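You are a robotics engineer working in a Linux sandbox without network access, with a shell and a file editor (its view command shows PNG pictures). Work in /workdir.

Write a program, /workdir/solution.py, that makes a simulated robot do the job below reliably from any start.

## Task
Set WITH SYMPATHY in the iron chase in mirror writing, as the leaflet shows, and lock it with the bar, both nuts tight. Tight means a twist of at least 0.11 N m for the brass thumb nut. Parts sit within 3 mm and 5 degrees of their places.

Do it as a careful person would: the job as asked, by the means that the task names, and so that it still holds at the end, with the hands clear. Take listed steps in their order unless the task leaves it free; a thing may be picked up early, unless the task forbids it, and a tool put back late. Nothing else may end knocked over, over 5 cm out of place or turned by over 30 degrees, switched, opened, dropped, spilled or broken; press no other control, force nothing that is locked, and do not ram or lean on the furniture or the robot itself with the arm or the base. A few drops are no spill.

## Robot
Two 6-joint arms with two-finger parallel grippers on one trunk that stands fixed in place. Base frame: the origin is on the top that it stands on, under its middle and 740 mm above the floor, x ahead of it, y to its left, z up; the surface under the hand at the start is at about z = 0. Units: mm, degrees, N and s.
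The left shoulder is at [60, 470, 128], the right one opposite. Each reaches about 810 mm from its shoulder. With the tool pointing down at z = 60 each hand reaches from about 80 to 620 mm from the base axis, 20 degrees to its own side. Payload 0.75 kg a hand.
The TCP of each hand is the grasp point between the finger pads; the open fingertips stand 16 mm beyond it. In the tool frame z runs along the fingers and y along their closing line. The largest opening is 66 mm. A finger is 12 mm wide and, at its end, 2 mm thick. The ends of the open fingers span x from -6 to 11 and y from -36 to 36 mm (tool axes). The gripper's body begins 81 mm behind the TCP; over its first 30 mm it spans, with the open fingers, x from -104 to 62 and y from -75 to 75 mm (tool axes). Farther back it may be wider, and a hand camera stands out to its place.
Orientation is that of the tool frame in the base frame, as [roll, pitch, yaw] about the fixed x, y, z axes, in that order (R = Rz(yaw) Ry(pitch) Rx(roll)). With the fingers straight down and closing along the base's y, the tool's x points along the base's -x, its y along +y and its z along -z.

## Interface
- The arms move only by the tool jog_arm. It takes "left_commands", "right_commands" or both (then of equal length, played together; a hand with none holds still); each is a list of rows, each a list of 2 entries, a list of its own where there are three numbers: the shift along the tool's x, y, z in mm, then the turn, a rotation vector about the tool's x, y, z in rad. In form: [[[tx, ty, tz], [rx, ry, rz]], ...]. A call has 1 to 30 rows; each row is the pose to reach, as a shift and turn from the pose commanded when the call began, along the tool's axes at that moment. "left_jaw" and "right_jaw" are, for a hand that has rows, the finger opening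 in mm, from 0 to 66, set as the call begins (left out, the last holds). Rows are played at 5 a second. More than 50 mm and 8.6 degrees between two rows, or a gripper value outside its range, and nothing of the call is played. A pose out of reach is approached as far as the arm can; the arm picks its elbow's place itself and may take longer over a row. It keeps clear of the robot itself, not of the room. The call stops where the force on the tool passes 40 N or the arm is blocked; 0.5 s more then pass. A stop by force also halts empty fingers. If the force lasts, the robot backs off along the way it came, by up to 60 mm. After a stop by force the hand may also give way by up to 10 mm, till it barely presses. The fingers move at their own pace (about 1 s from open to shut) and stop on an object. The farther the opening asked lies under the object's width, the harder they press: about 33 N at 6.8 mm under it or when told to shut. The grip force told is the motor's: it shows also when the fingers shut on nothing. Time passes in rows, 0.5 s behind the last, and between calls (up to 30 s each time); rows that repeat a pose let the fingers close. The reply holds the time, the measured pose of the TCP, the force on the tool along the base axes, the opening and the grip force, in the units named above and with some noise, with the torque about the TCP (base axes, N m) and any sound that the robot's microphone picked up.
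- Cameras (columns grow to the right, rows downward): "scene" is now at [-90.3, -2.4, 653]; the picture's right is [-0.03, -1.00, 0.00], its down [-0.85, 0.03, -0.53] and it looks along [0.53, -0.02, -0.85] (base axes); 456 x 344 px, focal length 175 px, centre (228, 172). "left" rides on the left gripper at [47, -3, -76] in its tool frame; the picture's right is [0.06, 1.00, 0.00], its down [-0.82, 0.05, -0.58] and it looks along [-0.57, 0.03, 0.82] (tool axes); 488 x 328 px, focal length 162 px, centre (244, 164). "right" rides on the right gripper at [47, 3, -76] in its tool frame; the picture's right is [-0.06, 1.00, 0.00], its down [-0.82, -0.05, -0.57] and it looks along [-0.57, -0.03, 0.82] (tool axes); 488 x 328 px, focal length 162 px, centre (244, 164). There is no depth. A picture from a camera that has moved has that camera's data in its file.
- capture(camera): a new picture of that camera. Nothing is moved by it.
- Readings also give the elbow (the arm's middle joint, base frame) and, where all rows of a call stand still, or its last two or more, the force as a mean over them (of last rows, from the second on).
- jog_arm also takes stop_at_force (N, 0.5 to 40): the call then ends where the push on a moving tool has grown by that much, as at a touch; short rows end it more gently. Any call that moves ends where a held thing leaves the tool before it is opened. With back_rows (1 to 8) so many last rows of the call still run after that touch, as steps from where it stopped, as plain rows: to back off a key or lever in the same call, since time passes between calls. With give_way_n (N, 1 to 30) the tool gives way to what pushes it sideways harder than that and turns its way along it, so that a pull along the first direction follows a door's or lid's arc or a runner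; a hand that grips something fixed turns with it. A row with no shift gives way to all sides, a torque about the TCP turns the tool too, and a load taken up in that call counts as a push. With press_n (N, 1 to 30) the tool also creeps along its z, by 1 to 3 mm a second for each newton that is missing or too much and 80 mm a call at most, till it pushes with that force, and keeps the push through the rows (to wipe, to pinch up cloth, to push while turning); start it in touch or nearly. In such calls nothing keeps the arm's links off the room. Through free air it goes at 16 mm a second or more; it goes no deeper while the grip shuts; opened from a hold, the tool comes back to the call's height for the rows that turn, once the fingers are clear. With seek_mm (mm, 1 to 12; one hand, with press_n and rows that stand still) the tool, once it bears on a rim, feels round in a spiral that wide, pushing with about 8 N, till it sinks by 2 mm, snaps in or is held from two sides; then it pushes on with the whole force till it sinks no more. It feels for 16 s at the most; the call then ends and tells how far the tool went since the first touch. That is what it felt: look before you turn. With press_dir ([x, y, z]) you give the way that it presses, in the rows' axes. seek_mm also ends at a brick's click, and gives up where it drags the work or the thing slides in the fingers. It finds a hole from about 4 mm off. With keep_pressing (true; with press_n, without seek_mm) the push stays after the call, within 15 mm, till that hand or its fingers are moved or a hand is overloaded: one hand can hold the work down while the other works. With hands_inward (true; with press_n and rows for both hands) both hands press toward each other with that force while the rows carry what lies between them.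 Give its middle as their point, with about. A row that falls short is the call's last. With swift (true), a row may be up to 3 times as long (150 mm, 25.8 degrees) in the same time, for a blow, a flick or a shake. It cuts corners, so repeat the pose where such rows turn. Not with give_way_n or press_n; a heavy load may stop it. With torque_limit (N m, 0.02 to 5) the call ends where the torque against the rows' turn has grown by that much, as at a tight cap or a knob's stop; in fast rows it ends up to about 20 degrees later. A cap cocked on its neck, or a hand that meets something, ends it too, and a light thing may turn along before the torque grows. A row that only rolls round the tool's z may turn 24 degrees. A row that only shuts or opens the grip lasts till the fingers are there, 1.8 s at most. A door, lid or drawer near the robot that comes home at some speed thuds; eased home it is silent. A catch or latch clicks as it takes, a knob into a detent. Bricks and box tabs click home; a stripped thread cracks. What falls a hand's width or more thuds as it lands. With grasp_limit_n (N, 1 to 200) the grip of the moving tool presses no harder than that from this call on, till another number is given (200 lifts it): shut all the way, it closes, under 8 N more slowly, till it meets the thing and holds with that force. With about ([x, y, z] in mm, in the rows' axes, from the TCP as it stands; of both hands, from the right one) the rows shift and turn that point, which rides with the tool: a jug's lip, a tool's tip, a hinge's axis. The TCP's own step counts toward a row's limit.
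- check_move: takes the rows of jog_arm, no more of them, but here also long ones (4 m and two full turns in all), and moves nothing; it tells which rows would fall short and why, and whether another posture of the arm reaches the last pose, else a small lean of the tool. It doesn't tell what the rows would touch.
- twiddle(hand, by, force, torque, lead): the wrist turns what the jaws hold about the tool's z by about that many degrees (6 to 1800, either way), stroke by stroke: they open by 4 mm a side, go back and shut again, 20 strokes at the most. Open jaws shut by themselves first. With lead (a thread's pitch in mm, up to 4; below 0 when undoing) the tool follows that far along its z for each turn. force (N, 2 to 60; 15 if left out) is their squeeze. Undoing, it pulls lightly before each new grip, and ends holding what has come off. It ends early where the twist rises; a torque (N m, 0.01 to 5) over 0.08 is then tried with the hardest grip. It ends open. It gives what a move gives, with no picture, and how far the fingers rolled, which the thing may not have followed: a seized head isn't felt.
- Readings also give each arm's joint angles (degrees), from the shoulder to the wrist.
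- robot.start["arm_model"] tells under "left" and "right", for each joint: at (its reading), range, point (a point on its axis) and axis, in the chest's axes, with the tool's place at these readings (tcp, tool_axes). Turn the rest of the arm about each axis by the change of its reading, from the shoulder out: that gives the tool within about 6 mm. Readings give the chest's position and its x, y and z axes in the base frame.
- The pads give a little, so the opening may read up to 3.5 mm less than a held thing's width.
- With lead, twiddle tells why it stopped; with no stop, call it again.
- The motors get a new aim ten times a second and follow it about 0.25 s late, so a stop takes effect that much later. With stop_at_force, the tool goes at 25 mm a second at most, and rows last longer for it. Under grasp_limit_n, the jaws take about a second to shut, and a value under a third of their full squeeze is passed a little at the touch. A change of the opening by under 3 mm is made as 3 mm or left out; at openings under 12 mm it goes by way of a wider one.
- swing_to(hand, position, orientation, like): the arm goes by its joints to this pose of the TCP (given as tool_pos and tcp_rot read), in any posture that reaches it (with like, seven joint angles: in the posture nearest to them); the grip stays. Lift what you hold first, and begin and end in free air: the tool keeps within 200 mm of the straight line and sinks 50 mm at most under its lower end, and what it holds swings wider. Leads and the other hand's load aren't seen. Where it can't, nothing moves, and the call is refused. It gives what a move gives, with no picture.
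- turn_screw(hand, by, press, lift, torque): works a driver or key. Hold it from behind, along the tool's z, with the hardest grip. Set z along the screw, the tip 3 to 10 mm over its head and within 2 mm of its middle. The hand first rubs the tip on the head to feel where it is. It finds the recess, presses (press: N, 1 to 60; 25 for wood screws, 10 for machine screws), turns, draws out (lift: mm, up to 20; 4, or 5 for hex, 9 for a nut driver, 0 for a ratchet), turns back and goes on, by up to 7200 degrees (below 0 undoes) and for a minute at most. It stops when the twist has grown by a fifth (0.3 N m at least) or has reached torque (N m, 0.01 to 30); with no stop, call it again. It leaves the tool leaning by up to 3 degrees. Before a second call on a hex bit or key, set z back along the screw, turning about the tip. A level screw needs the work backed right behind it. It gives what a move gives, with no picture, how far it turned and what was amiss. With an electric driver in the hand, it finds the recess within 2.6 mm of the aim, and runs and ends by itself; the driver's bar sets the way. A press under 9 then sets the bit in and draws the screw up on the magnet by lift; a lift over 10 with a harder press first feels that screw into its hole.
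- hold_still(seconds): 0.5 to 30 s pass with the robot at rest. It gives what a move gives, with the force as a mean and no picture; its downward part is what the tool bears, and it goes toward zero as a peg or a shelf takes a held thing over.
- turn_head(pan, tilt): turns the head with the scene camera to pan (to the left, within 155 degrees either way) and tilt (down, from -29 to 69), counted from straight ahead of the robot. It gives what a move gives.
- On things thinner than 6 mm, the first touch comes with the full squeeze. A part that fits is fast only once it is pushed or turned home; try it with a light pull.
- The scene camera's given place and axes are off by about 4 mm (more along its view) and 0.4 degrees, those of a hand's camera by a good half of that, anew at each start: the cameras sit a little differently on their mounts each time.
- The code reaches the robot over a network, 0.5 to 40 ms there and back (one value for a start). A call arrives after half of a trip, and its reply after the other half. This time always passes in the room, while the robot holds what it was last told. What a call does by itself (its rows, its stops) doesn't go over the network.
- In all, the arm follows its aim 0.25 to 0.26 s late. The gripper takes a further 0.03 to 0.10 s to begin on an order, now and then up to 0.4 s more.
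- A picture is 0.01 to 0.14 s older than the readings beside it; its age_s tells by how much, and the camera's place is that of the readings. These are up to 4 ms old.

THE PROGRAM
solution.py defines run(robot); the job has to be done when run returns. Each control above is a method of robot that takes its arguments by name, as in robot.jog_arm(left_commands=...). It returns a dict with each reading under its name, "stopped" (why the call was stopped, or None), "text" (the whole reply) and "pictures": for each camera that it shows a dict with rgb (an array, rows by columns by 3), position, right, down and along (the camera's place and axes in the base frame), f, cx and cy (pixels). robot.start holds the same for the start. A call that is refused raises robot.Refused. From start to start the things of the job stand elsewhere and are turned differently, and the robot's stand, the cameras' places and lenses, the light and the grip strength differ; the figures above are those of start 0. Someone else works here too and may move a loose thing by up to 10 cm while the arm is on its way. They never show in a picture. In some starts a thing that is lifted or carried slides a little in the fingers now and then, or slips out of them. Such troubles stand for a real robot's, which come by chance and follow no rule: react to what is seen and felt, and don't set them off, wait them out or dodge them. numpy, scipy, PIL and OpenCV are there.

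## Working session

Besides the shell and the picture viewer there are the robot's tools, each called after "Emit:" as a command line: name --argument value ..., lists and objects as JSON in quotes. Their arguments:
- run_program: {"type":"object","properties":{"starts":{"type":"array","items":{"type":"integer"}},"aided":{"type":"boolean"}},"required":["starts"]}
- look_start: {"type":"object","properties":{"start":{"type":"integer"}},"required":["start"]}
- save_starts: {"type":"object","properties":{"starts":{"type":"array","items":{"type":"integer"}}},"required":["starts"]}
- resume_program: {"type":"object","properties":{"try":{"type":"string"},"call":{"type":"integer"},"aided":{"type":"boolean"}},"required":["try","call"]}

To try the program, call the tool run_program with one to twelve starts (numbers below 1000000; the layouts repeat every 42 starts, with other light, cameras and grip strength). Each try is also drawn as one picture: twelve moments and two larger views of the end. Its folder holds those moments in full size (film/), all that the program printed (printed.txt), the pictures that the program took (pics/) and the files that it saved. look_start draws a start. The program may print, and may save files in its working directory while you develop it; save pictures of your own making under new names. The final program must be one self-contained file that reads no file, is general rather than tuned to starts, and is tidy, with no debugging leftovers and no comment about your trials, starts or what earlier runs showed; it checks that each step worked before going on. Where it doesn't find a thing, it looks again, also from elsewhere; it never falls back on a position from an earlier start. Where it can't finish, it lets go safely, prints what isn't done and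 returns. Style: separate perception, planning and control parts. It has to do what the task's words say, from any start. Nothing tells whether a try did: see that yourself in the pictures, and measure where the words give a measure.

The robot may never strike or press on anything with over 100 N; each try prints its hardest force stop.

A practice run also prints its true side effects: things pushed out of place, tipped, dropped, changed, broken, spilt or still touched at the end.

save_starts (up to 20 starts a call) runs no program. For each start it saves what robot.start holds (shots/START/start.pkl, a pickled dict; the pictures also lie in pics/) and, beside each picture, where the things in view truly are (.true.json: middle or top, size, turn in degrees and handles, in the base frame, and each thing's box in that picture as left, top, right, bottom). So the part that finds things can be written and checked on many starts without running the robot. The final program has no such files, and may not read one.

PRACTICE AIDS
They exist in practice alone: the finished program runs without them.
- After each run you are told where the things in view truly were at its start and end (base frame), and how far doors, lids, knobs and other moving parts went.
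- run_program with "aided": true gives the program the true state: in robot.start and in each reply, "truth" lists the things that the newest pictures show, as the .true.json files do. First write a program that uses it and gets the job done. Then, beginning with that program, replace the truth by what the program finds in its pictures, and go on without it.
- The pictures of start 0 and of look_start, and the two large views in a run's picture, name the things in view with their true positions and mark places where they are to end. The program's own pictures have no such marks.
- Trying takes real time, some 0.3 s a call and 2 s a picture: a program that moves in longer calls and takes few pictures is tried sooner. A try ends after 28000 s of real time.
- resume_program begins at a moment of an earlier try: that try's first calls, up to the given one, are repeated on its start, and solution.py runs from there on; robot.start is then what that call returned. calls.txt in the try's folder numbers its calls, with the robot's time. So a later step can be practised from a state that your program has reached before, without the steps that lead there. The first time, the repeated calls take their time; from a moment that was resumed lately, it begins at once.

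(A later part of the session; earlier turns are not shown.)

Emit:
run_program --starts '[0,1,7,25,37]' --aided true

```text
start 0: the program ran to its end; ended at 684 s after 341 calls; force stops 0; side effects: none; picture: runs/024_start0/film.png
truly, at the start (base frame, mm): iron chase middle [297.0, 35.0, 26.0], turned -90.0 degrees; butterfly block middle [219.0, -358.0, 23.0], turned -98.0 degrees; letter w block middle [169.0, 309.0, 12.0], turned 58.0 degrees; letter i block middle [366.0, -172.0, 23.0], turned -158.0 degrees; letter t block middle [304.0, 192.0, 23.0], turned 179.0 degrees; letter h block middle [236.0, -108.0, 23.0], turned -139.0 degrees; butterfly block middle [264.0, 457.0, 18.0], turned -118.0 degrees; letter s block middle [218.0, 183.0, 23.0], turned 167.0 degrees; letter y block middle [338.0, -239.0, 23.0], turned 2.0 degrees; letter m block middle [201.0, 124.0, 23.0], turned 168.0 degrees; letter p block middle [158.0, -366.0, 12.0], turned -95.0 degrees; letter a block middle [266.0, 375.0, 23.0], turned 10.0 degrees; letter t block middle [464.0, -191.0, 23.0], turned 59.0 degrees; letter h block middle [431.0, 168.0, 23.0], turned -179.0 degrees; letter y block middle [158.0, -75.0, 12.0], turned -166.0 degrees; spacing strip middle [422.0, 315.0, 18.0], turned -123.0 degrees
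truly, at the end (base frame, mm): iron chase middle [297.0, 34.0, 26.0], turned -90.0 degrees; butterfly block middle [219.0, -358.0, 23.0], turned -98.0 degrees; letter w block middle [169.0, 309.0, 12.0], turned 58.0 degrees; letter i block middle [366.0, -172.0, 23.0], turned -158.0 degrees; letter t block middle [304.0, 192.0, 23.0], turned 179.0 degrees; letter h block middle [236.0, -108.0, 23.0], turned -139.0 degrees; butterfly block middle [263.0, 457.0, 18.0], turned -118.0 degrees; letter s block middle [218.0, 183.0, 23.0], turned 167.0 degrees; letter y block middle [338.0, -239.0, 23.0], turned 2.0 degrees; letter m block middle [172.0, 130.0, 14.0], turned -159.0 degrees; letter p block middle [158.0, -366.0, 12.0], turned -95.0 degrees; letter a block middle [266.0, 375.0, 23.0], turned 10.0 degrees; letter t block middle [464.0, -191.0, 23.0], turned 59.0 degrees; letter h block middle [431.0, 168.0, 23.0], turned -179.0 degrees; letter y block middle [158.0, -75.0, 12.0], turned -166.0 degrees; spacing strip middle [422.0, 315.0, 18.0], turned -123.0 degrees

start 1: the program ran to its end; ended at 1740 s after 2497 calls; force stops 0; side effects: none; picture: runs/024_start1/film.png
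truly, at the start (base frame, mm): iron chase middle [298.0, 35.0, 26.0], turned -90.0 degrees; butterfly block middle [155.0, -265.0, 12.0], turned -42.0 degrees; letter w block middle [158.0, 322.0, 12.0], turned -112.0 degrees; letter i block middle [281.0, -116.0, 23.0], turned 146.0 degrees; letter t block middle [436.0, 175.0, 23.0], turned 101.0 degrees; letter h block middle [171.0, -319.0, 11.0], turned -2.0 degrees; butterfly block middle [293.0, 360.0, 23.0], turned 80.0 degrees; letter s block middle [289.0, 253.0, 23.0], turned 91.0 degrees; letter y block middle [296.0, -229.0, 23.0], turned -162.0 degrees; letter m block middle [342.0, 307.0, 23.0], turned -170.0 degrees; letter p block middle [151.0, 23.0, 12.0], turned -172.0 degrees; letter a block middle [238.0, 454.0, 12.0], turned -22.0 degrees; letter t block middle [447.0, -250.0, 23.0], turned 76.0 degrees; letter h block middle [226.0, 245.0, 23.0], turned 53.0 degrees; letter y block middle [181.0, -147.0, 12.0], turned 69.0 degrees; spacing strip middle [462.0, 312.0, 18.0], turned -146.0 degrees
truly, at the end (base frame, mm): iron chase middle [296.0, 36.0, 26.0], turned -91.0 degrees; butterfly block middle [155.0, -265.0, 12.0], turned -42.0 degrees; letter w block middle [158.0, 322.0, 12.0], turned -112.0 degrees; letter i block middle [281.0, -116.0, 23.0], turned 146.0 degrees; letter t block middle [436.0, 175.0, 23.0], turned 101.0 degrees; letter h block middle [387.0, -190.0, 22.0], turned -37.0 degrees; butterfly block middle [293.0, 360.0, 23.0], turned 80.0 degrees; letter s block middle [289.0, 253.0, 23.0], turned 91.0 degrees; letter y block middle [296.0, -229.0, 23.0], turned -162.0 degrees; letter m block middle [342.0, 307.0, 23.0], turned -170.0 degrees; letter p block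 middle [151.0, 23.0, 12.0], turned -172.0 degrees; letter a block middle [238.0, 454.0, 12.0], turned -22.0 degrees; letter t block middle [447.0, -250.0, 23.0], turned 76.0 degrees; letter h block middle [226.0, 245.0, 23.0], turned 53.0 degrees; letter y block middle [181.0, -147.0, 12.0], turned 69.0 degrees; spacing strip middle [462.0, 312.0, 18.0], turned -146.0 degrees
Not done: the nut could not be set

start 7: the program ran to its end; ended at 1007 s after 1962 calls; force stops 0; side effects: none; picture: runs/024_start7/film.png
truly, at the start (base frame, mm): iron chase middle [297.0, 135.0, 26.0], turned -90.0 degrees; butterfly block middle [157.0, -108.0, 12.0], turned -42.0 degrees; letter w block middle [188.0, 438.0, 19.0], turned -130.0 degrees; letter i block middle [471.0, 132.0, 23.0], turned 26.0 degrees; letter t block middle [432.0, 299.0, 23.0], turned -29.0 degrees; letter h block middle [172.0, 7.0, 11.0], turned 25.0 degrees; butterfly block middle [303.0, 555.0, 12.0], turned -10.0 degrees; letter s block middle [273.0, 268.0, 23.0], turned 158.0 degrees; letter y block middle [441.0, -96.0, 23.0], turned -23.0 degrees; letter m block middle [206.0, 331.0, 23.0], turned 6.0 degrees; letter p block middle [210.0, -294.0, 10.0], turned 104.0 degrees; letter a block middle [202.0, 522.0, 23.0], turned 149.0 degrees; letter t block middle [427.0, -198.0, 23.0], turned -37.0 degrees; letter h block middle [170.0, 212.0, 15.0], turned 87.0 degrees; letter y block middle [274.0, -195.0, 23.0], turned -62.0 degrees; spacing strip middle [443.0, 384.0, 18.0], turned 175.0 degrees
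truly, at the end (base frame, mm): iron chase middle [254.0, 154.0, 26.0], turned -55.0 degrees; butterfly block middle [157.0, -108.0, 12.0], turned -42.0 degrees; letter w block middle [188.0, 438.0, 19.0], turned -130.0 degrees; letter i block middle [471.0, 132.0, 23.0], turned 26.0 degrees; letter t block middle [432.0, 299.0, 23.0], turned -29.0 degrees; letter h block middle [66.0, 54.0, 11.0], turned -95.0 degrees; butterfly block middle [303.0, 555.0, 12.0], turned -10.0 degrees; letter s block middle [256.0, 285.0, 23.0], turned 102.0 degrees; letter y block middle [441.0, -96.0, 23.0], turned -23.0 degrees; letter m block middle [206.0, 331.0, 23.0], turned 6.0 degrees; letter p block middle [210.0, -294.0, 10.0], turned 104.0 degrees; letter a block middle [202.0, 522.0, 23.0], turned 149.0 degrees; letter t block middle [427.0, -198.0, 23.0], turned -37.0 degrees; letter h block middle [294.0, 360.0, 26.0], turned 60.0 degrees; letter y block middle [274.0, -195.0, 23.0], turned -62.0 degrees; spacing strip middle [443.0, 384.0, 18.0], turned 175.0 degrees
Not done: the nut could not be set

start 25: the program ran to its end; ended at 1587 s after 1516 calls; force stops 0; side effects: none; picture: runs/024_start25/film.png
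truly, at the start (base frame, mm): iron chase middle [288.0, 34.0, 26.0], turned 90.0 degrees; butterfly block middle [178.0, -181.0, 12.0], turned 84.0 degrees; letter w block middle [146.0, 333.0, 12.0], turned 123.0 degrees; letter i block middle [416.0, -162.0, 23.0], turned 176.0 degrees; letter t block middle [426.0, 234.0, 23.0], turned 14.0 degrees; letter h block middle [232.0, -354.0, 23.0], turned 57.0 degrees; butterfly block middle [302.0, 353.0, 23.0], turned -2.0 degrees; letter s block middle [249.0, 173.0, 23.0], turned 104.0 degrees; letter y block middle [454.0, -212.0, 23.0], turned -12.0 degrees; letter m block middle [246.0, 290.0, 23.0], turned 7.0 degrees; letter p block middle [162.0, -36.0, 12.0], turned 150.0 degrees; letter a block middle [242.0, 425.0, 23.0], turned -103.0 degrees; letter t block middle [346.0, -250.0, 23.0], turned 85.0 degrees; letter h block middle [205.0, 231.0, 23.0], turned -52.0 degrees; letter y block middle [172.0, -254.0, 12.0], turned 6.0 degrees; spacing strip middle [397.0, 375.0, 18.0], turned -88.0 degrees
truly, at the end (base frame, mm): iron chase middle [287.0, 36.0, 26.0], turned 92.0 degrees; butterfly block middle [178.0, -181.0, 12.0], turned 84.0 degrees; letter w block middle [146.0, 333.0, 12.0], turned 123.0 degrees; letter i block middle [416.0, -162.0, 23.0], turned 176.0 degrees; letter t block middle [426.0, 234.0, 23.0], turned 14.0 degrees; letter h block middle [232.0, -354.0, 23.0], turned 57.0 degrees; butterfly block middle [302.0, 353.0, 23.0], turned -2.0 degrees; letter s block middle [249.0, 173.0, 23.0], turned 104.0 degrees; letter y block middle [454.0, -212.0, 23.0], turned -12.0 degrees; letter m block middle [246.0, 290.0, 23.0], turned 7.0 degrees; letter p block middle [162.0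, -36.0, 12.0], turned 150.0 degrees; letter a block middle [242.0, 425.0, 23.0], turned -103.0 degrees; letter t block middle [346.0, -250.0, 23.0], turned 85.0 degrees; letter h block middle [205.0, 231.0, 23.0], turned -51.0 degrees; letter y block middle [172.0, -254.0, 12.0], turned 6.0 degrees; spacing strip middle [397.0, 375.0, 18.0], turned -88.0 degrees
Not done: the nut could not be set

start 37: the program ran to its end; ended at 518 s after 223 calls; force stops 0; side effects: none; picture: runs/024_start37/film.png
truly, at the start (base frame, mm): iron chase middle [284.0, -76.0, 26.0], turned -78.0 degrees; butterfly block middle [157.0, -291.0, 12.0], turned -114.0 degrees; letter w block middle [170.0, 229.0, 12.0], turned 143.0 degrees; letter i block middle [430.0, -213.0, 23.0], turned 140.0 degrees; letter t block middle [419.0, 105.0, 23.0], turned 156.0 degrees; letter h block middle [217.0, -248.0, 23.0], turned 49.0 degrees; butterfly block middle [251.0, 322.0, 23.0], turned 6.0 degrees; letter s block middle [300.0, 129.0, 23.0], turned -113.0 degrees; letter y block middle [414.0, -288.0, 23.0], turned 23.0 degrees; letter m block middle [272.0, 201.0, 23.0], turned 82.0 degrees; letter p block middle [166.0, -65.0, 12.0], turned 46.0 degrees; letter a block middle [176.0, 317.0, 12.0], turned -152.0 degrees; letter t block middle [460.0, -349.0, 23.0], turned -50.0 degrees; letter h block middle [369.0, 77.0, 23.0], turned 141.0 degrees; letter y block middle [178.0, -358.0, 12.0], turned -155.0 degrees; spacing strip middle [458.0, 195.0, 18.0], turned -3.0 degrees
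truly, at the end (base frame, mm): iron chase middle [284.0, -75.0, 26.0], turned -78.0 degrees; butterfly block middle [157.0, -291.0, 12.0], turned -114.0 degrees; letter w block middle [170.0, 229.0, 12.0], turned 143.0 degrees; letter i block middle [430.0, -213.0, 23.0], turned 140.0 degrees; letter t block middle [419.0, 105.0, 23.0], turned 156.0 degrees; letter h block middle [217.0, -248.0, 23.0], turned 49.0 degrees; butterfly block middle [251.0, 322.0, 23.0], turned 6.0 degrees; letter s block middle [300.0, 129.0, 23.0], turned -113.0 degrees; letter y block middle [414.0, -288.0, 23.0], turned 23.0 degrees; letter m block middle [272.0, 201.0, 23.0], turned 82.0 degrees; letter p block middle [166.0, -65.0, 12.0], turned 46.0 degrees; letter a block middle [176.0, 317.0, 12.0], turned -152.0 degrees; letter t block middle [460.0, -349.0, 23.0], turned -50.0 degrees; letter h block middle [369.0, 77.0, 23.0], turned 141.0 degrees; letter y block middle [178.0, -358.0, 12.0], turned -155.0 degrees; spacing strip middle [458.0, 195.0, 18.0], turned -3.0 degrees
```

```bash
cd /workdir; F='seed|view |^    [A-Za-z]+\(|settle|^bench'; grep -v -E "$F" runs/024_start37/dev.txt | cut -c1-330 | head -90
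```

```text
move 16 bar(71.8,0.2,18.5) y0 t0 m0.81 g221 v7F right cost 0.4 open 36 tilt 0 direct
    pick 0.047771584151515056 bar(71.9,0.2,18.5) y0 t0 m0.94 g40 v0?
    at t 70.1 [-0.1 -0.1 -1.6  0.2  0.4  0.1] F [1.4, -0.4, 1.5] o 36.0 0.1
    shut t 79.2 [ 1.1 -0.7 -0.6  0.2  0.1 -0. ] F [1.7, 2.2, -0.2] o 21.4 32.6
    held m0.89 n58 0 [-0.11 -0.15 -0.17 -0.04 -0.21 -0.09] 21.4
    chase True 0 32 35 35 m0.82 [-56.39 -11.36] 11.88
    held m0.85 n57 0 [-0.2  -0.04  0.19  0.02 -0.05 -0.03] 21.4
    chase True 0 31 29 30 m0.81 [-56.37 -11.35] 11.88
    over t 87.2 [ 0.1 -0.3  0.9  0.2 -0.1 -0. ] F [0.3, -0.8, 0.2] o 21.4 32.4
    peck t 89.0 [-0.  -0.3 -6.5 -0.1  0.1  0.1] F [0.3, -0.5, -0.1] o 21.4 33.4
    held m0.83 n59 0 [-0.04 -0.03  0.02  0.01  0.01 -0.01] 21.4
    chase True 0 30 29 28 m0.81 [-56.39 -11.36] 11.87
    holes [ -0.75  54.41  -6.25  -0.69 -55.59  -6.46]
    bring[0 0 7] t 90.4 [-0.1 -0.1 -0.4 -0.   0.   0.1] F [0.7, 0.0, 0.4] o 21.4 33.1
    chase True 0 42 42 43 m0.85 [-56.4  -11.38] 11.87
    rest bar(-103.2,-22.3,24.8) y-168 t0 m0.87 g32 v1F [-0.36 -1.13  0.   -0.    0.    0.08]
HOME 16 bar [-0.58 -1.01  0.    0.    0.    0.08] t 94.8 cpu 11
move 17 nut(23.0,-166.9,21.5) y-1 t0 m0.91 g113 v7F right cost 0.1 open 40 tilt 0 direct
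    pick 0.2921292040795829 nut(23.3,-166.8,21.5) y-1 t0 m0.84 g23 v0?
    at t 99.7 [ 1.6  0.4  0.1 -0.1 -0.2 -0.4] F [0.9, 0.4, 1.2] o 40.5 0.1
    shut t 107.0 [-0.2 -0.2 -0.   0.1 -0.2 -0.2] F [1.3, 0.6, 0.3] o 24.8 33.0
    held m0.64 n50 0 [ 0.   -0.03  0.18 -0.    0.33  0.01] 24.8
    chase True 0 68 70 70 m0.93 [-56.31 -11.35] 11.86
    held m0.76 n50 0 [-0.07 -0.02  0.07  0.01  0.18  0.  ] 24.8
    chase True 0 58 58 58 m0.94 [-56.26 -11.3 ] 11.86
    over t 116.1 [ 0.1 -0.2 -0.2 -0.1  0.1 -0.2] F [-0.3, 0.3, -0.6] o 24.8 33.0
    peck t 117.7 [ 0.   0.7 -3.1  0.1  0.  -0.2] F [-1.6, -0.8, 12.3] o 24.8 33.0
    held m0.83 n50 0 [-0.05 -0.05  0.13  0.01 -0.04 -0.  ] 24.8
    chase True 0 52 52 52 m0.93 [-56.24 -11.28] 11.86
    holes [ -0.22 -54.8   -3.04]
    twiddle 168.4 None ['fingers rolled: 720.0', 'strokes: 5'] [-0.03, 0.0, 0.03] 38.8
    after t 169.1 [ 0.7  0.3 -2.9 -1.  -0.4 -0. ] F [-0.8, 0.6, -0.9] o 38.8 0.0
    chase True 0 86 86 86 m0.94 [-56.18 -11.33] 11.86
    rest nut(-91.7,-74.7,46.3) y9 t0 m0.86 g25 v1 [-0.24  0.21 -0.19  0.32 -0.07 -3.08]
    nut [-0.24  0.31  3.47  0.3  -0.14 -0.  ]
    chase True 0 87 86 86 m0.94 [-56.16 -11.37] 11.85
    at t 177.3 [ 0.2  0.5 -0.2 -0.   0.2 -0.1] F [-0.9, -0.3, 2.3] o 38.8 0.0
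    twiddle 227.9 None ['fingers rolled: 720.0', 'strokes: 5'] [-0.04, 0.05, 0.03] 38.8
    after t 228.6 [ 0.6  0.6 -3.4 -0.9  0.2 -0. ] F [0.1, -0.3, -1.3] o 38.8 0.1
    chase True 0 84 83 83 m0.94 [-56.14 -11.4 ] 11.85
    rest nut(-91.4,-74.9,43.0) y9 t1 m0.84 g25 v1 [-0.08  0.01 -1.29  0.21  1.09 -2.66]
    nut [-0.08  0.06  0.19  0.43  1.02 -0.  ]
    chase True 0 85 85 85 m0.94 [-56.12 -11.41] 11.85
    at t 238.6 [ 0.4  0.9 -0.2 -0.2  0.1 -0.2] F [-0.4, 1.2, 1.3] o 38.8 0.1
    twiddle 313.1 None ['fingers rolled: 720.0', 'strokes: 5'] [-0.02, 0.0, 0.04] 66.0
    after t 313.8 [ 2.3 -0.6 -3.7  0.  -1.1 -0. ] F [-0.8, -1.9, -1.2] o 66.0 0.1
    chase True 0 83 83 83 m0.93 [-56.11 -11.42] 11.85
    rest nut(-91.2,-74.7,41.2) y14 t2 m0.83 g25 v1 [ 0.1   0.24 -1.59  1.8  -0.98  2.12]
    nut [ 0.15  0.23 -1.59  1.56 -1.32  0.  ]
    chase True 0 86 86 86 m0.94 [-56.11 -11.41] 11.85
    at t 322.5 [ 0.3  0.5 -0.1  0.1  0.  -0.2] F [0.1, 0.5, 1.7] o 40.1 0.0
    twiddle 361.1 the twist at the wrist rose to the torque asked for ['fingers rolled: 220.0', 'strokes: 3', 'stopped: the twist at the wrist rose to the torque asked for'] [-0.04, 0.03, 0.02] 38.8
    after t 361.8 [  4.4 -14.9  -6.9  -2.7   1.1  -0. ] F [-0.5, -1.3, -0.7] o 38.8 0.1
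    chase True 1 18 43 43 m0.85 [-56.22 -10.48] 11.78
    rest nut(-91.1,-75.4,38.8) y14 t4 m0.70 g17 v1 [ 0.19 -0.42 -3.99 -3.62 -1.53  2.12]
    nut [ 0.07 -1.44 -3.99 -3.86 -0.75  0.  ]
HOME 17 nut [ 0.07 -1.44 -3.99 -3.86 -0.75  0.  ] t 366.0 cpu 13
move 18 nut(4.1,237.1,21.5) y-1 t0 m0.85 g89 v7F left cost 0.5 open 40 tilt 0 direct
    pick 0.2985346942634637 nut(4.3,237.3,21.5) y-1 t0 m0.83 g23 v0?
    at t 376.5 [ 0.3 -0.7  0.1 -0.  -0.1  0.2] F [-0.2, 0.2, 1.5] o 40.1 0.1
    shut t 378.7 [ 0.1 -0.3 -0.4  0.  -0.1  0.1] F [-0.7, 1.0, 0.1] o 24.5 32.6
    held m0.62 n49 0 [-0.11 -0.03  0.51  0.01  0.88  0.  ] 24.5
    chase True 0 34 38 38 m0.67 [-56.15 -10.5 ] 11.77
    held m0.73 n49 0 [-0.1   0.03  0.41  0.02 -0.05  0.  ] 24.5
    chase True 0 25 29 29 m0.63 [-56.08 -10.53] 11.77
    over t 389.9 [ 0.3 -0.2 -1.6 -0.1 -0.2 -0.1] F [0.7, -4.5, 0.8] o 24.5 33.3
    peck t 391.5 [-0.   0.1 -4.4 -0.2 -0.1  0. ] F [0.8, -1.1, 1.6] o 24.5 33.1
    held m0.76 n49 0 [ 0.01  0.07 -0.07  0.03 -0.21 -0.  ] 24.5
    chase True 1 24 32 31 m0.73 [-55.85 -11.11] 11.83
    holes [ 0.14 55.87 -3.51]
    twiddle 432.5 the arm has no room for the strokes ['fingers rolled: 349.0', 'strokes: 6', 'stopped: the arm has no room for the strokes'] [0.01, -0.03, 0.02] 24.8
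    after t 433.7 [-0.5  0.5 -2.   1.2  0.1 -0. ] F [0.5, -2.7, -3.3] o 24.8 31.7
    chase True 1 19 38 37 m0.76 [-55.78 -10.24] 12.05
    rest nut(-114.3,34.1,45.9) y10 t0 m0.87 g27 v1 [-0.65  1.1  -0.09  0.13  0.11 -1.47]
    nut [-0.45  0.57  3.09  0.15  0.08 -0.  ]
    chase True 0 37 36 36 m0.76 [-55.79 -10.21] 12.05
    at t 444.1 [ 0.5 -0.4  1.7  0.  -0.1 -0. ] F [0.7, -1.9, 1.9] o 39.8 0.0
    twiddle 509.3 None ['fingers rolled: 300.0', 'strokes: 4'] [-0.05, 0.01, -0.02] 66.0
    after t 510.1 [ 0.2 -4.5 -8.4  0.2 -0.4 -0. ] F [0.2, 1.9, -1.9] o 66.0 0.0
    chase True 0 38 40 40 m0.78 [-55.83 -10.21] 12.05
    rest nut(-114.9,34.8,43.7) y13 t1 m0.83 g24 v1 [-1.17  1.11 -0.24 -0.53  0.4   0.49]
    nut [-0.88  1.31  0.85 -0.44  0.5   0.  ]
HOME 18 nut [-0.88  1.31  0.85 -0.44  0.5   0.  ] t 514.5 cpu 14
```

```bash
cd /workdir; F='seed|view |^    [A-Za-z]+\(|settle|^bench|chase True|held m'; grep -v -E "$F" runs/024_start7/dev.txt | cut -c1-250 | head -48; echo; grep -v -E "$F" runs/024_start0/dev.txt | cut -c1-250 | head -64
```

```text
study H(-169.7,76.8,14.9) y86 t90 m0.77 g143 v7F?
   -> H(-170.0,76.8,14.9) y-94 t90 m0.73 g143 v7F? H(-170.0,76.8,14.9) y86 t90 m0.73 g143 v7F?
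study T(86.7,-333.0,22.5) y-37 t0 m0.78 g156 v7F?
   -> T(86.8,-332.8,22.5) y-37 t0 m0.76 g212 v8F T(86.8,-332.8,22.5) y-37 t0 m0.76 g212 v8F
study H(-130.0,-429.0,8.0) y-76 t178 m0.80 g104 v6?
   -> P(-129.6,-429.2,9.8) y-79 t90 m0.76 g163 v8F P(-129.6,-429.2,9.8) y-70 t90 m0.76 g164 v8F
study H(-168.3,-128.4,11.0) y148 t90 m0.70 g112 v7F?
   -> H(-168.2,-128.0,10.9) y-10 t90 m0.73 g177 v8F? H(-168.2,-128.0,10.9) y-12 t90 m0.73 g176 v8F?
move 16 bar(71.8,0.2,18.5) y-0 t0 m0.90 g250 v7F left cost 0.1 open 36 tilt 0 direct
    pick 0.15403943163435938 bar(71.9,0.3,18.5) y0 t0 m0.94 g42 v0?
    at t 116.5 [ 0.  -1.6 -1.  -0.  -0.1  0.1] F [0.2, -0.5, 1.8] o 35.8 0.1
    shut t 127.3 [-0.7 -1.  -1.4 -0.2  0.1  0. ] F [1.5, -0.7, -0.3] o 21.4 22.1
    over t 143.3 [ 0.3  0.5 -0.1 -0.  -0.   0.2] F [-0.6, 0.0, -2.4] o 21.4 21.7
    peck t 144.9 [ 0.1  0.  -3.9 -0.2 -0.1  0.2] F [-0.1, 1.0, 0.1] o 21.4 22.3
    holes [ -0.08 -56.22  -4.    -0.18  53.77  -5.31]
    bring[0 0 7] t 146.6 [ 0.3  0.3  7.3 -0.6 -0.4  0.1] F [-2.4, 6.0, 17.8] o 21.4 22.1
trouble the bar met something on its way
    down t 154.9 [ 0.9 -0.5  1.7 -0.1 -0.2  0.1] F [0.6, -0.5, -1.6] o 21.4 21.9
    rest bar(72.0,-0.6,18.5) y0 t0 m0.93 g40 v1F [ 0.2  -0.81  0.    0.    0.    0.08]
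TROUBLE the bar met something on its way
move 16 bar(72.0,-0.6,18.5) y0 t0 m0.93 g40 v1F left cost 0.1 open 36 tilt 0 direct
    pick 0.341765882353502 bar(71.8,-0.8,18.5) y0 t0 m0.93 g40 v0?
    at t 165.8 [ 0.5  0.5  1.7 -0.2 -0.1  0.2] F [0.4, -0.5, 2.3] o 35.5 0.1
    shut t 171.4 [ 1.5 -0.7  0.2 -0.3 -0.2  0.2] F [-1.4, 0.8, 0.3] o 21.4 21.6
    over t 182.8 [ 0.2  0.3 -0.8  0.1  0.   0.1] F [1.5, -2.0, -2.4] o 21.4 22.2
    peck t 184.4 [-0.1  0.6 -4.  -0.4 -0.  -0. ] F [1.3, -0.2, 0.5] o 21.4 21.6
    holes [ -0.69  54.6   -4.46  -0.82 -55.4   -3.64]
trouble the left arm was stopped: stopped in row 4 (left hand): the force on the tool changed by as much as was asked; the commanded pose now lies on the row's line, as far along as the tool got
    down t 197.5 [-0.1  0.8  1.1 -0.2 -0.1  0.2] F [0.1, 0.4, -0.1] o 21.4 22.0
    rest bar(69.7,1.7,18.5) y0 t0 m0.94 g40 v1F [-2.35  2.3   0.   -0.   -0.    0.09]
TROUBLE the left arm was stopped: stopped in row 4 (left hand): the force on the tool changed by as much as was asked; the commanded pose now lies on the row's line, as far along as the tool got
move 16 bar(69.7,1.7,18.5) y0 t0 m0.94 g40 v1F left cost 2.9 open 36 tilt 12 direct
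    pick 0.1022210021439314 bar(69.6,1.7,18.5) y0 t0 m0.94 g42 v0?
    at t 206.4 [-0.4 -0.8  1.8 -0.2 -0.1 -0.1] F [0.4, 0.0, 1.5] o 35.5 0.1
    shut t 211.9 [ 0.3  0.3  0.9  0.1 -0.2 -0.2] F [-0.3, -0.6, 0.4] o 21.4 22.0
    over t 230.1 [-0.3 -1.   0.7 -0.1 -0.  -0.4] F [0.5, 0.6, -1.7] o 21.4 21.7
    peck t 231.9 [ 0.  -0.5 -0.  -0.2  0.1 -0.4] F [-2.0, 2.5, 17.3] o 21.4 21.9
    holes [  0.09  53.26  -0.68  -0.86 -56.73  -0.02]
    over t 238.2 [-0.1 -0.1 -1.4  0.1  0.1 -0.2] F [0.9, -0.3, -2.6] o 21.4 22.1
    peck t 239.8 [ 0.6 -1.1 -0.4 -0.2 -0.1 -0.1] F [-0.6, 0.8, 10.4] o 21.4 22.3
    holes [  0.35  53.24  -0.62  -0.09 -56.75   0.06]
    over t 244.4 [ 0.3 -0.1  0.4 -0.1 -0.   0.1] F [1.6, -1.6, -2.2] o 21.4 21.8
    peck t 246.2 [ 0.1 -0.7 -0.1 -0.1 -0.2  0. ] F [-0.4, 1.7, 11.4] o 21.4 21.7
    holes [ -0.07  53.37  -0.65  -0.08 -56.63   0.08]
    over t 254.2 [-0.1 -0.1  1.  -0.1  0.  -0.1] F [-1.1, 0.9, -3.0] o 21.4 21.9
    peck t 256.0 [-0.3  0.5 -4.1 -0.   0.1 -0.1] F [-0.9, -0.1, -0.2] o 21.4 21.9
    holes [ -0.01  55.14  -4.49  -0.3  -54.85  -3.79]
    bring[0 0 7] t 257.4 [ 0.7  0.4  7.6 -0.4 -0.3 -0.2] F [-1.6, 2.3, 16.9] o 21.4 22.1

move 16 bar(71.9,0.1,18.5) y0 t0 m0.89 g225 v7F left cost 0.8 open 36 tilt 12 direct
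    pick None bar(70.4,0.5,18.5) y-3 t0 m0.36 g-1 v0?
search bar [71.89  0.1  18.5 ]
trouble the bar was not where it had been seen
TROUBLE the bar was not where it had been seen
move 16 bar(63.6,-89.4,18.5) y-0 t0 m0.76 g110 v5F right cost 0.7 open 36 tilt 12 direct
    pick 0.1708657761655281 bar(63.5,-89.4,18.5) y-0 t0 m0.90 g37 v0?
    at t 89.6 [-1.4 -0.5 -0.8 -0.1 -0.1  0.2] F [2.2, 1.1, 0.8] o 36.0 0.1
    shut t 98.6 [-0.4  0.3  0.7 -0.1 -0.1 -0. ] F [-1.6, -2.3, 0.1] o 21.4 32.9
    over t 111.3 [ 0.   0.1 -0.7  0.  -0.2 -0.1] F [-0.2, -1.4, -1.4] o 21.4 32.8
    peck t 113.1 [-0.3  0.1 -4.9  0.2 -0.1  0. ] F [0.7, 0.2, 0.2] o 21.4 33.0
    holes [ -0.52 -53.54  -5.53  -0.67  56.45  -4.79]
    bring[0 0 7] t 114.5 [ 0.3  0.3  6.8  0.4 -0.1 -0. ] F [-2.1, -5.1, 13.8] o 21.4 33.4
trouble the bar met something on its way
    down t 123.0 [ 0.   0.2 -0.8 -0.1  0.   0.2] F [-0.4, -0.3, 0.4] o 21.4 33.5
    rest bar(63.2,-88.1,18.5) y-0 t0 m0.89 g36 v1F [-0.35  1.32 -0.   -0.   -0.    0.19]
TROUBLE the bar met something on its way
move 16 bar(63.2,-88.1,18.5) y-0 t0 m0.89 g36 v1F right cost 0.8 open 36 tilt 12 direct
    pick 0.148499671403018 bar(63.3,-88.2,18.5) y-0 t0 m0.90 g39 v0?
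    at t 134.0 [-0.9  0.9  0.8 -0.1  0.2  0.1] F [-0.1, 0.3, 1.8] o 36.3 0.0
    shut t 141.4 [-0.4  0.  -0.1 -0.1  0.1  0.1] F [-2.3, -2.7, -0.4] o 21.4 33.5
    over t 157.6 [ 0.8  0.5 -0.7  0.2 -0.1 -0.2] F [0.7, 2.9, -1.6] o 21.4 33.1
    peck t 159.3 [ 0.3  0.6 -4.1  0.  -0.1 -0.1] F [1.6, 0.8, 0.5] o 21.4 33.2
    holes [ -0.68 -55.38  -3.96  -0.4   54.62  -3.47]
    bring[0 0 7] t 161.0 [ 0.6  1.2  1.8  0.2 -0.  -0.1] F [0.0, 0.5, 1.0] o 21.4 32.7
    rest bar(-90.8,-0.3,24.8) y-0 t0 m0.91 g36 v1F [-0.77 -0.44 -0.    0.   -0.    0.  ]
HOME 16 bar [-0.78 -0.46  0.    0.   -0.    0.01] t 165.5 cpu 13
move 17 nut(-2.0,-148.9,21.5) y2 t0 m0.91 g115 v7F right cost 0.1 open 40 tilt 0 direct
    pick 0.45336655150266214 nut(-1.9,-148.8,21.5) y3 t0 m0.91 g26 v0?
    at t 175.5 [ 0.3  0.4  0.9 -0.  -0.   0.1] F [-0.2, 0.3, 0.9] o 40.3 0.0
    shut t 177.8 [ 1.8  0.2  0.7  0.2 -0.1  0.1] F [2.2, 2.6, -0.5] o 24.8 33.0
    over t 193.8 [-0.1 -0.6  0.4 -0.1  0.   0. ] F [1.2, 2.8, -0.3] o 24.8 32.8
    peck t 195.7 [ 0.   0.2 -3.6 -0.  -0.  -0. ] F [1.0, 1.7, 2.8] o 24.8 32.5
    holes [ -0.05 -55.34  -3.66]
    twiddle 268.7 None ['fingers rolled: 720.0', 'strokes: 5'] [-0.1, 0.01, -0.02] 65.7
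    after t 269.4 [-1.5 -0.4 -9.8 -1.3 -0.2  0. ] F [0.6, 0.6, 0.1] o 65.7 0.0
    rest nut(-89.8,-56.0,45.7) y-3 t0 m0.89 g28 v1 [ 0.08 -1.31 -0.18 -0.17  0.12 -2.77]
    nut [ 0.17 -0.32  2.86 -0.17  0.12 -0.  ]
    at t 278.3 [ 0.3  0.3  0.1  0.3 -0.2  0.1] F [1.2, 1.0, 1.8] o 39.7 0.0
    twiddle 343.3 None ['fingers rolled: 600.0', 'strokes: 4'] [-0.1, 0.01, 0.0] 65.7
    after t 344.1 [ 0.  -0.9  0.8 -0.7  0.4 -0. ] F [0.0, 0.4, -0.1] o 65.7 0.1
    rest nut(-90.8,-55.6,43.1) y-0 t3 m0.86 g26 v1 [-0.83  0.06 -0.55  2.03  1.56 -0.56]
    nut [-0.77  0.02  0.31  2.04  1.55 -0.  ]
HOME 17 nut [-0.77  0.02  0.31  2.04  1.55 -0.  ] t 348.8 cpu 14
move 18 nut(30.1,134.9,21.5) y0 t0 m0.86 g105 v7F left cost 0.1 open 40 tilt 0 direct
    pick 0.5807571333739192 nut(30.0,135.0,21.5) y1 t0 m0.85 g22 v0?
    at t 360.4 [-0.1  0.5  1.7 -0.3 -0.1 -0.2] F [1.5, -0.3, 2.3] o 40.0 0.1
    shut t 366.2 [ 0.4  0.2  0.8 -0.1 -0.   0.3] F [0.9, -0.6, 0.0] o 24.5 32.8
    over t 382.2 [ 1.  -0.4  1.3 -0.2 -0.  -0.1] F [-0.2, 0.3, -0.2] o 24.2 33.5
    peck t 384.0 [ 1.2 -1.1 -0.7 -0.5 -0.3 -0.1] F [-0.3, 2.0, 13.2] o 24.2 32.2
    holes [ 1.54 53.79 -0.64]
    over t 392.1 [ 0.1  0.3  0.7  0.1 -0.1 -0.1] F [-1.3, 1.3, -0.9] o 24.2 33.0
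    peck t 394.0 [ 0.3  0.2 -4.3 -0.1  0.   0.1] F [1.0, -0.2, 5.9] o 24.5 33.6
    holes [ 0.17 55.27 -3.74]
    twiddle 446.3 None ['fingers rolled: 720.0', 'strokes: 5'] [0.01, 0.0, -0.04] 58.6
    after t 447.1 [ 0.2 -2.2 -1.6  0.1 -0.3 -0. ] F [0.2, -0.8, 1.0] o 58.6 0.1
    rest nut(-90.9,54.1,45.8) y-2 t0 m0.79 g24 v1 [-0.5  -0.13  0.03  0.15 -0.14 -1.86]
    nut [-0.4  -0.12  2.99  0.15 -0.14 -0.  ]
    at t 459.4 [ 0.7 -0.5 -0.4 -0.4 -0.1  0. ] F [0.4, -0.3, 2.4] o 39.7 0.1
    twiddle 521.3 None ['fingers rolled: 720.0', 'strokes: 5'] [0.05, 0.02, 0.01] 58.6
    after t 522.1 [ 0.7  0.7 -4.8  0.4  0.5  0. ] F [-1.9, 2.1, -0.2] o 58.6 0.2
    rest nut(-90.9,54.2,43.8) y2 t1 m0.82 g24 v1 [-0.34 -0.04 -0.   -0.71 -0.98  1.82]
    nut [-0.28 -0.06  0.99 -0.72 -0.98  0.  ]
    at t 532.6 [ 0.1  0.1  0.9 -0.2 -0.2 -0.1] F [-0.1, 0.0, 1.5] o 39.7 0.0
```

```bash
cd /workdir; ls; ls src dev runs | head -100; wc -l src/*
```

```text
dev
pics
runs
shots
solution.py
src
start0
tmp
dev:
__pycache__
base.py
build.sh
data.py
devhead.py
e_disc.py
ed.py
efit.py
grid.py
plot.py
replay.py
sol.py
x_bar0.py
x_close.py
x_fine.py
x_hold.py
x_nut0.py
x_probe.py
x_push.py
x_survey.py
xlib.py

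runs:
002_start1
005_start0
006_start0
006_start1
007_start2
007_start3
008_start11
009_start0
009_start13
010_start15
010_start19
010_start25
010_start3
010_start36
010_start37
010_start38
010_start41
010_start7
010_start9
011_start11
012_start0
012_start37
013_start11
014_start11
015_start11
016_start11
016_start53
017_start11
018_start11
019_start0
019_start11
019_start25
019_start7
020_start0
021_start0
022_start0
023_start0
024_start0
024_start1
024_start25
024_start37
024_start7

src:
10_geometry.py
20_shapes.py
30_camera.py
40_parts.py
50_chain.py
60_plan.py
70_arm.py
80_job.py
    95 src/10_geometry.py
   213 src/20_shapes.py
   306 src/30_camera.py
   373 src/40_parts.py
    54 src/50_chain.py
   321 src/60_plan.py
   178 src/70_arm.py
   521 src/80_job.py
  2061 total
```

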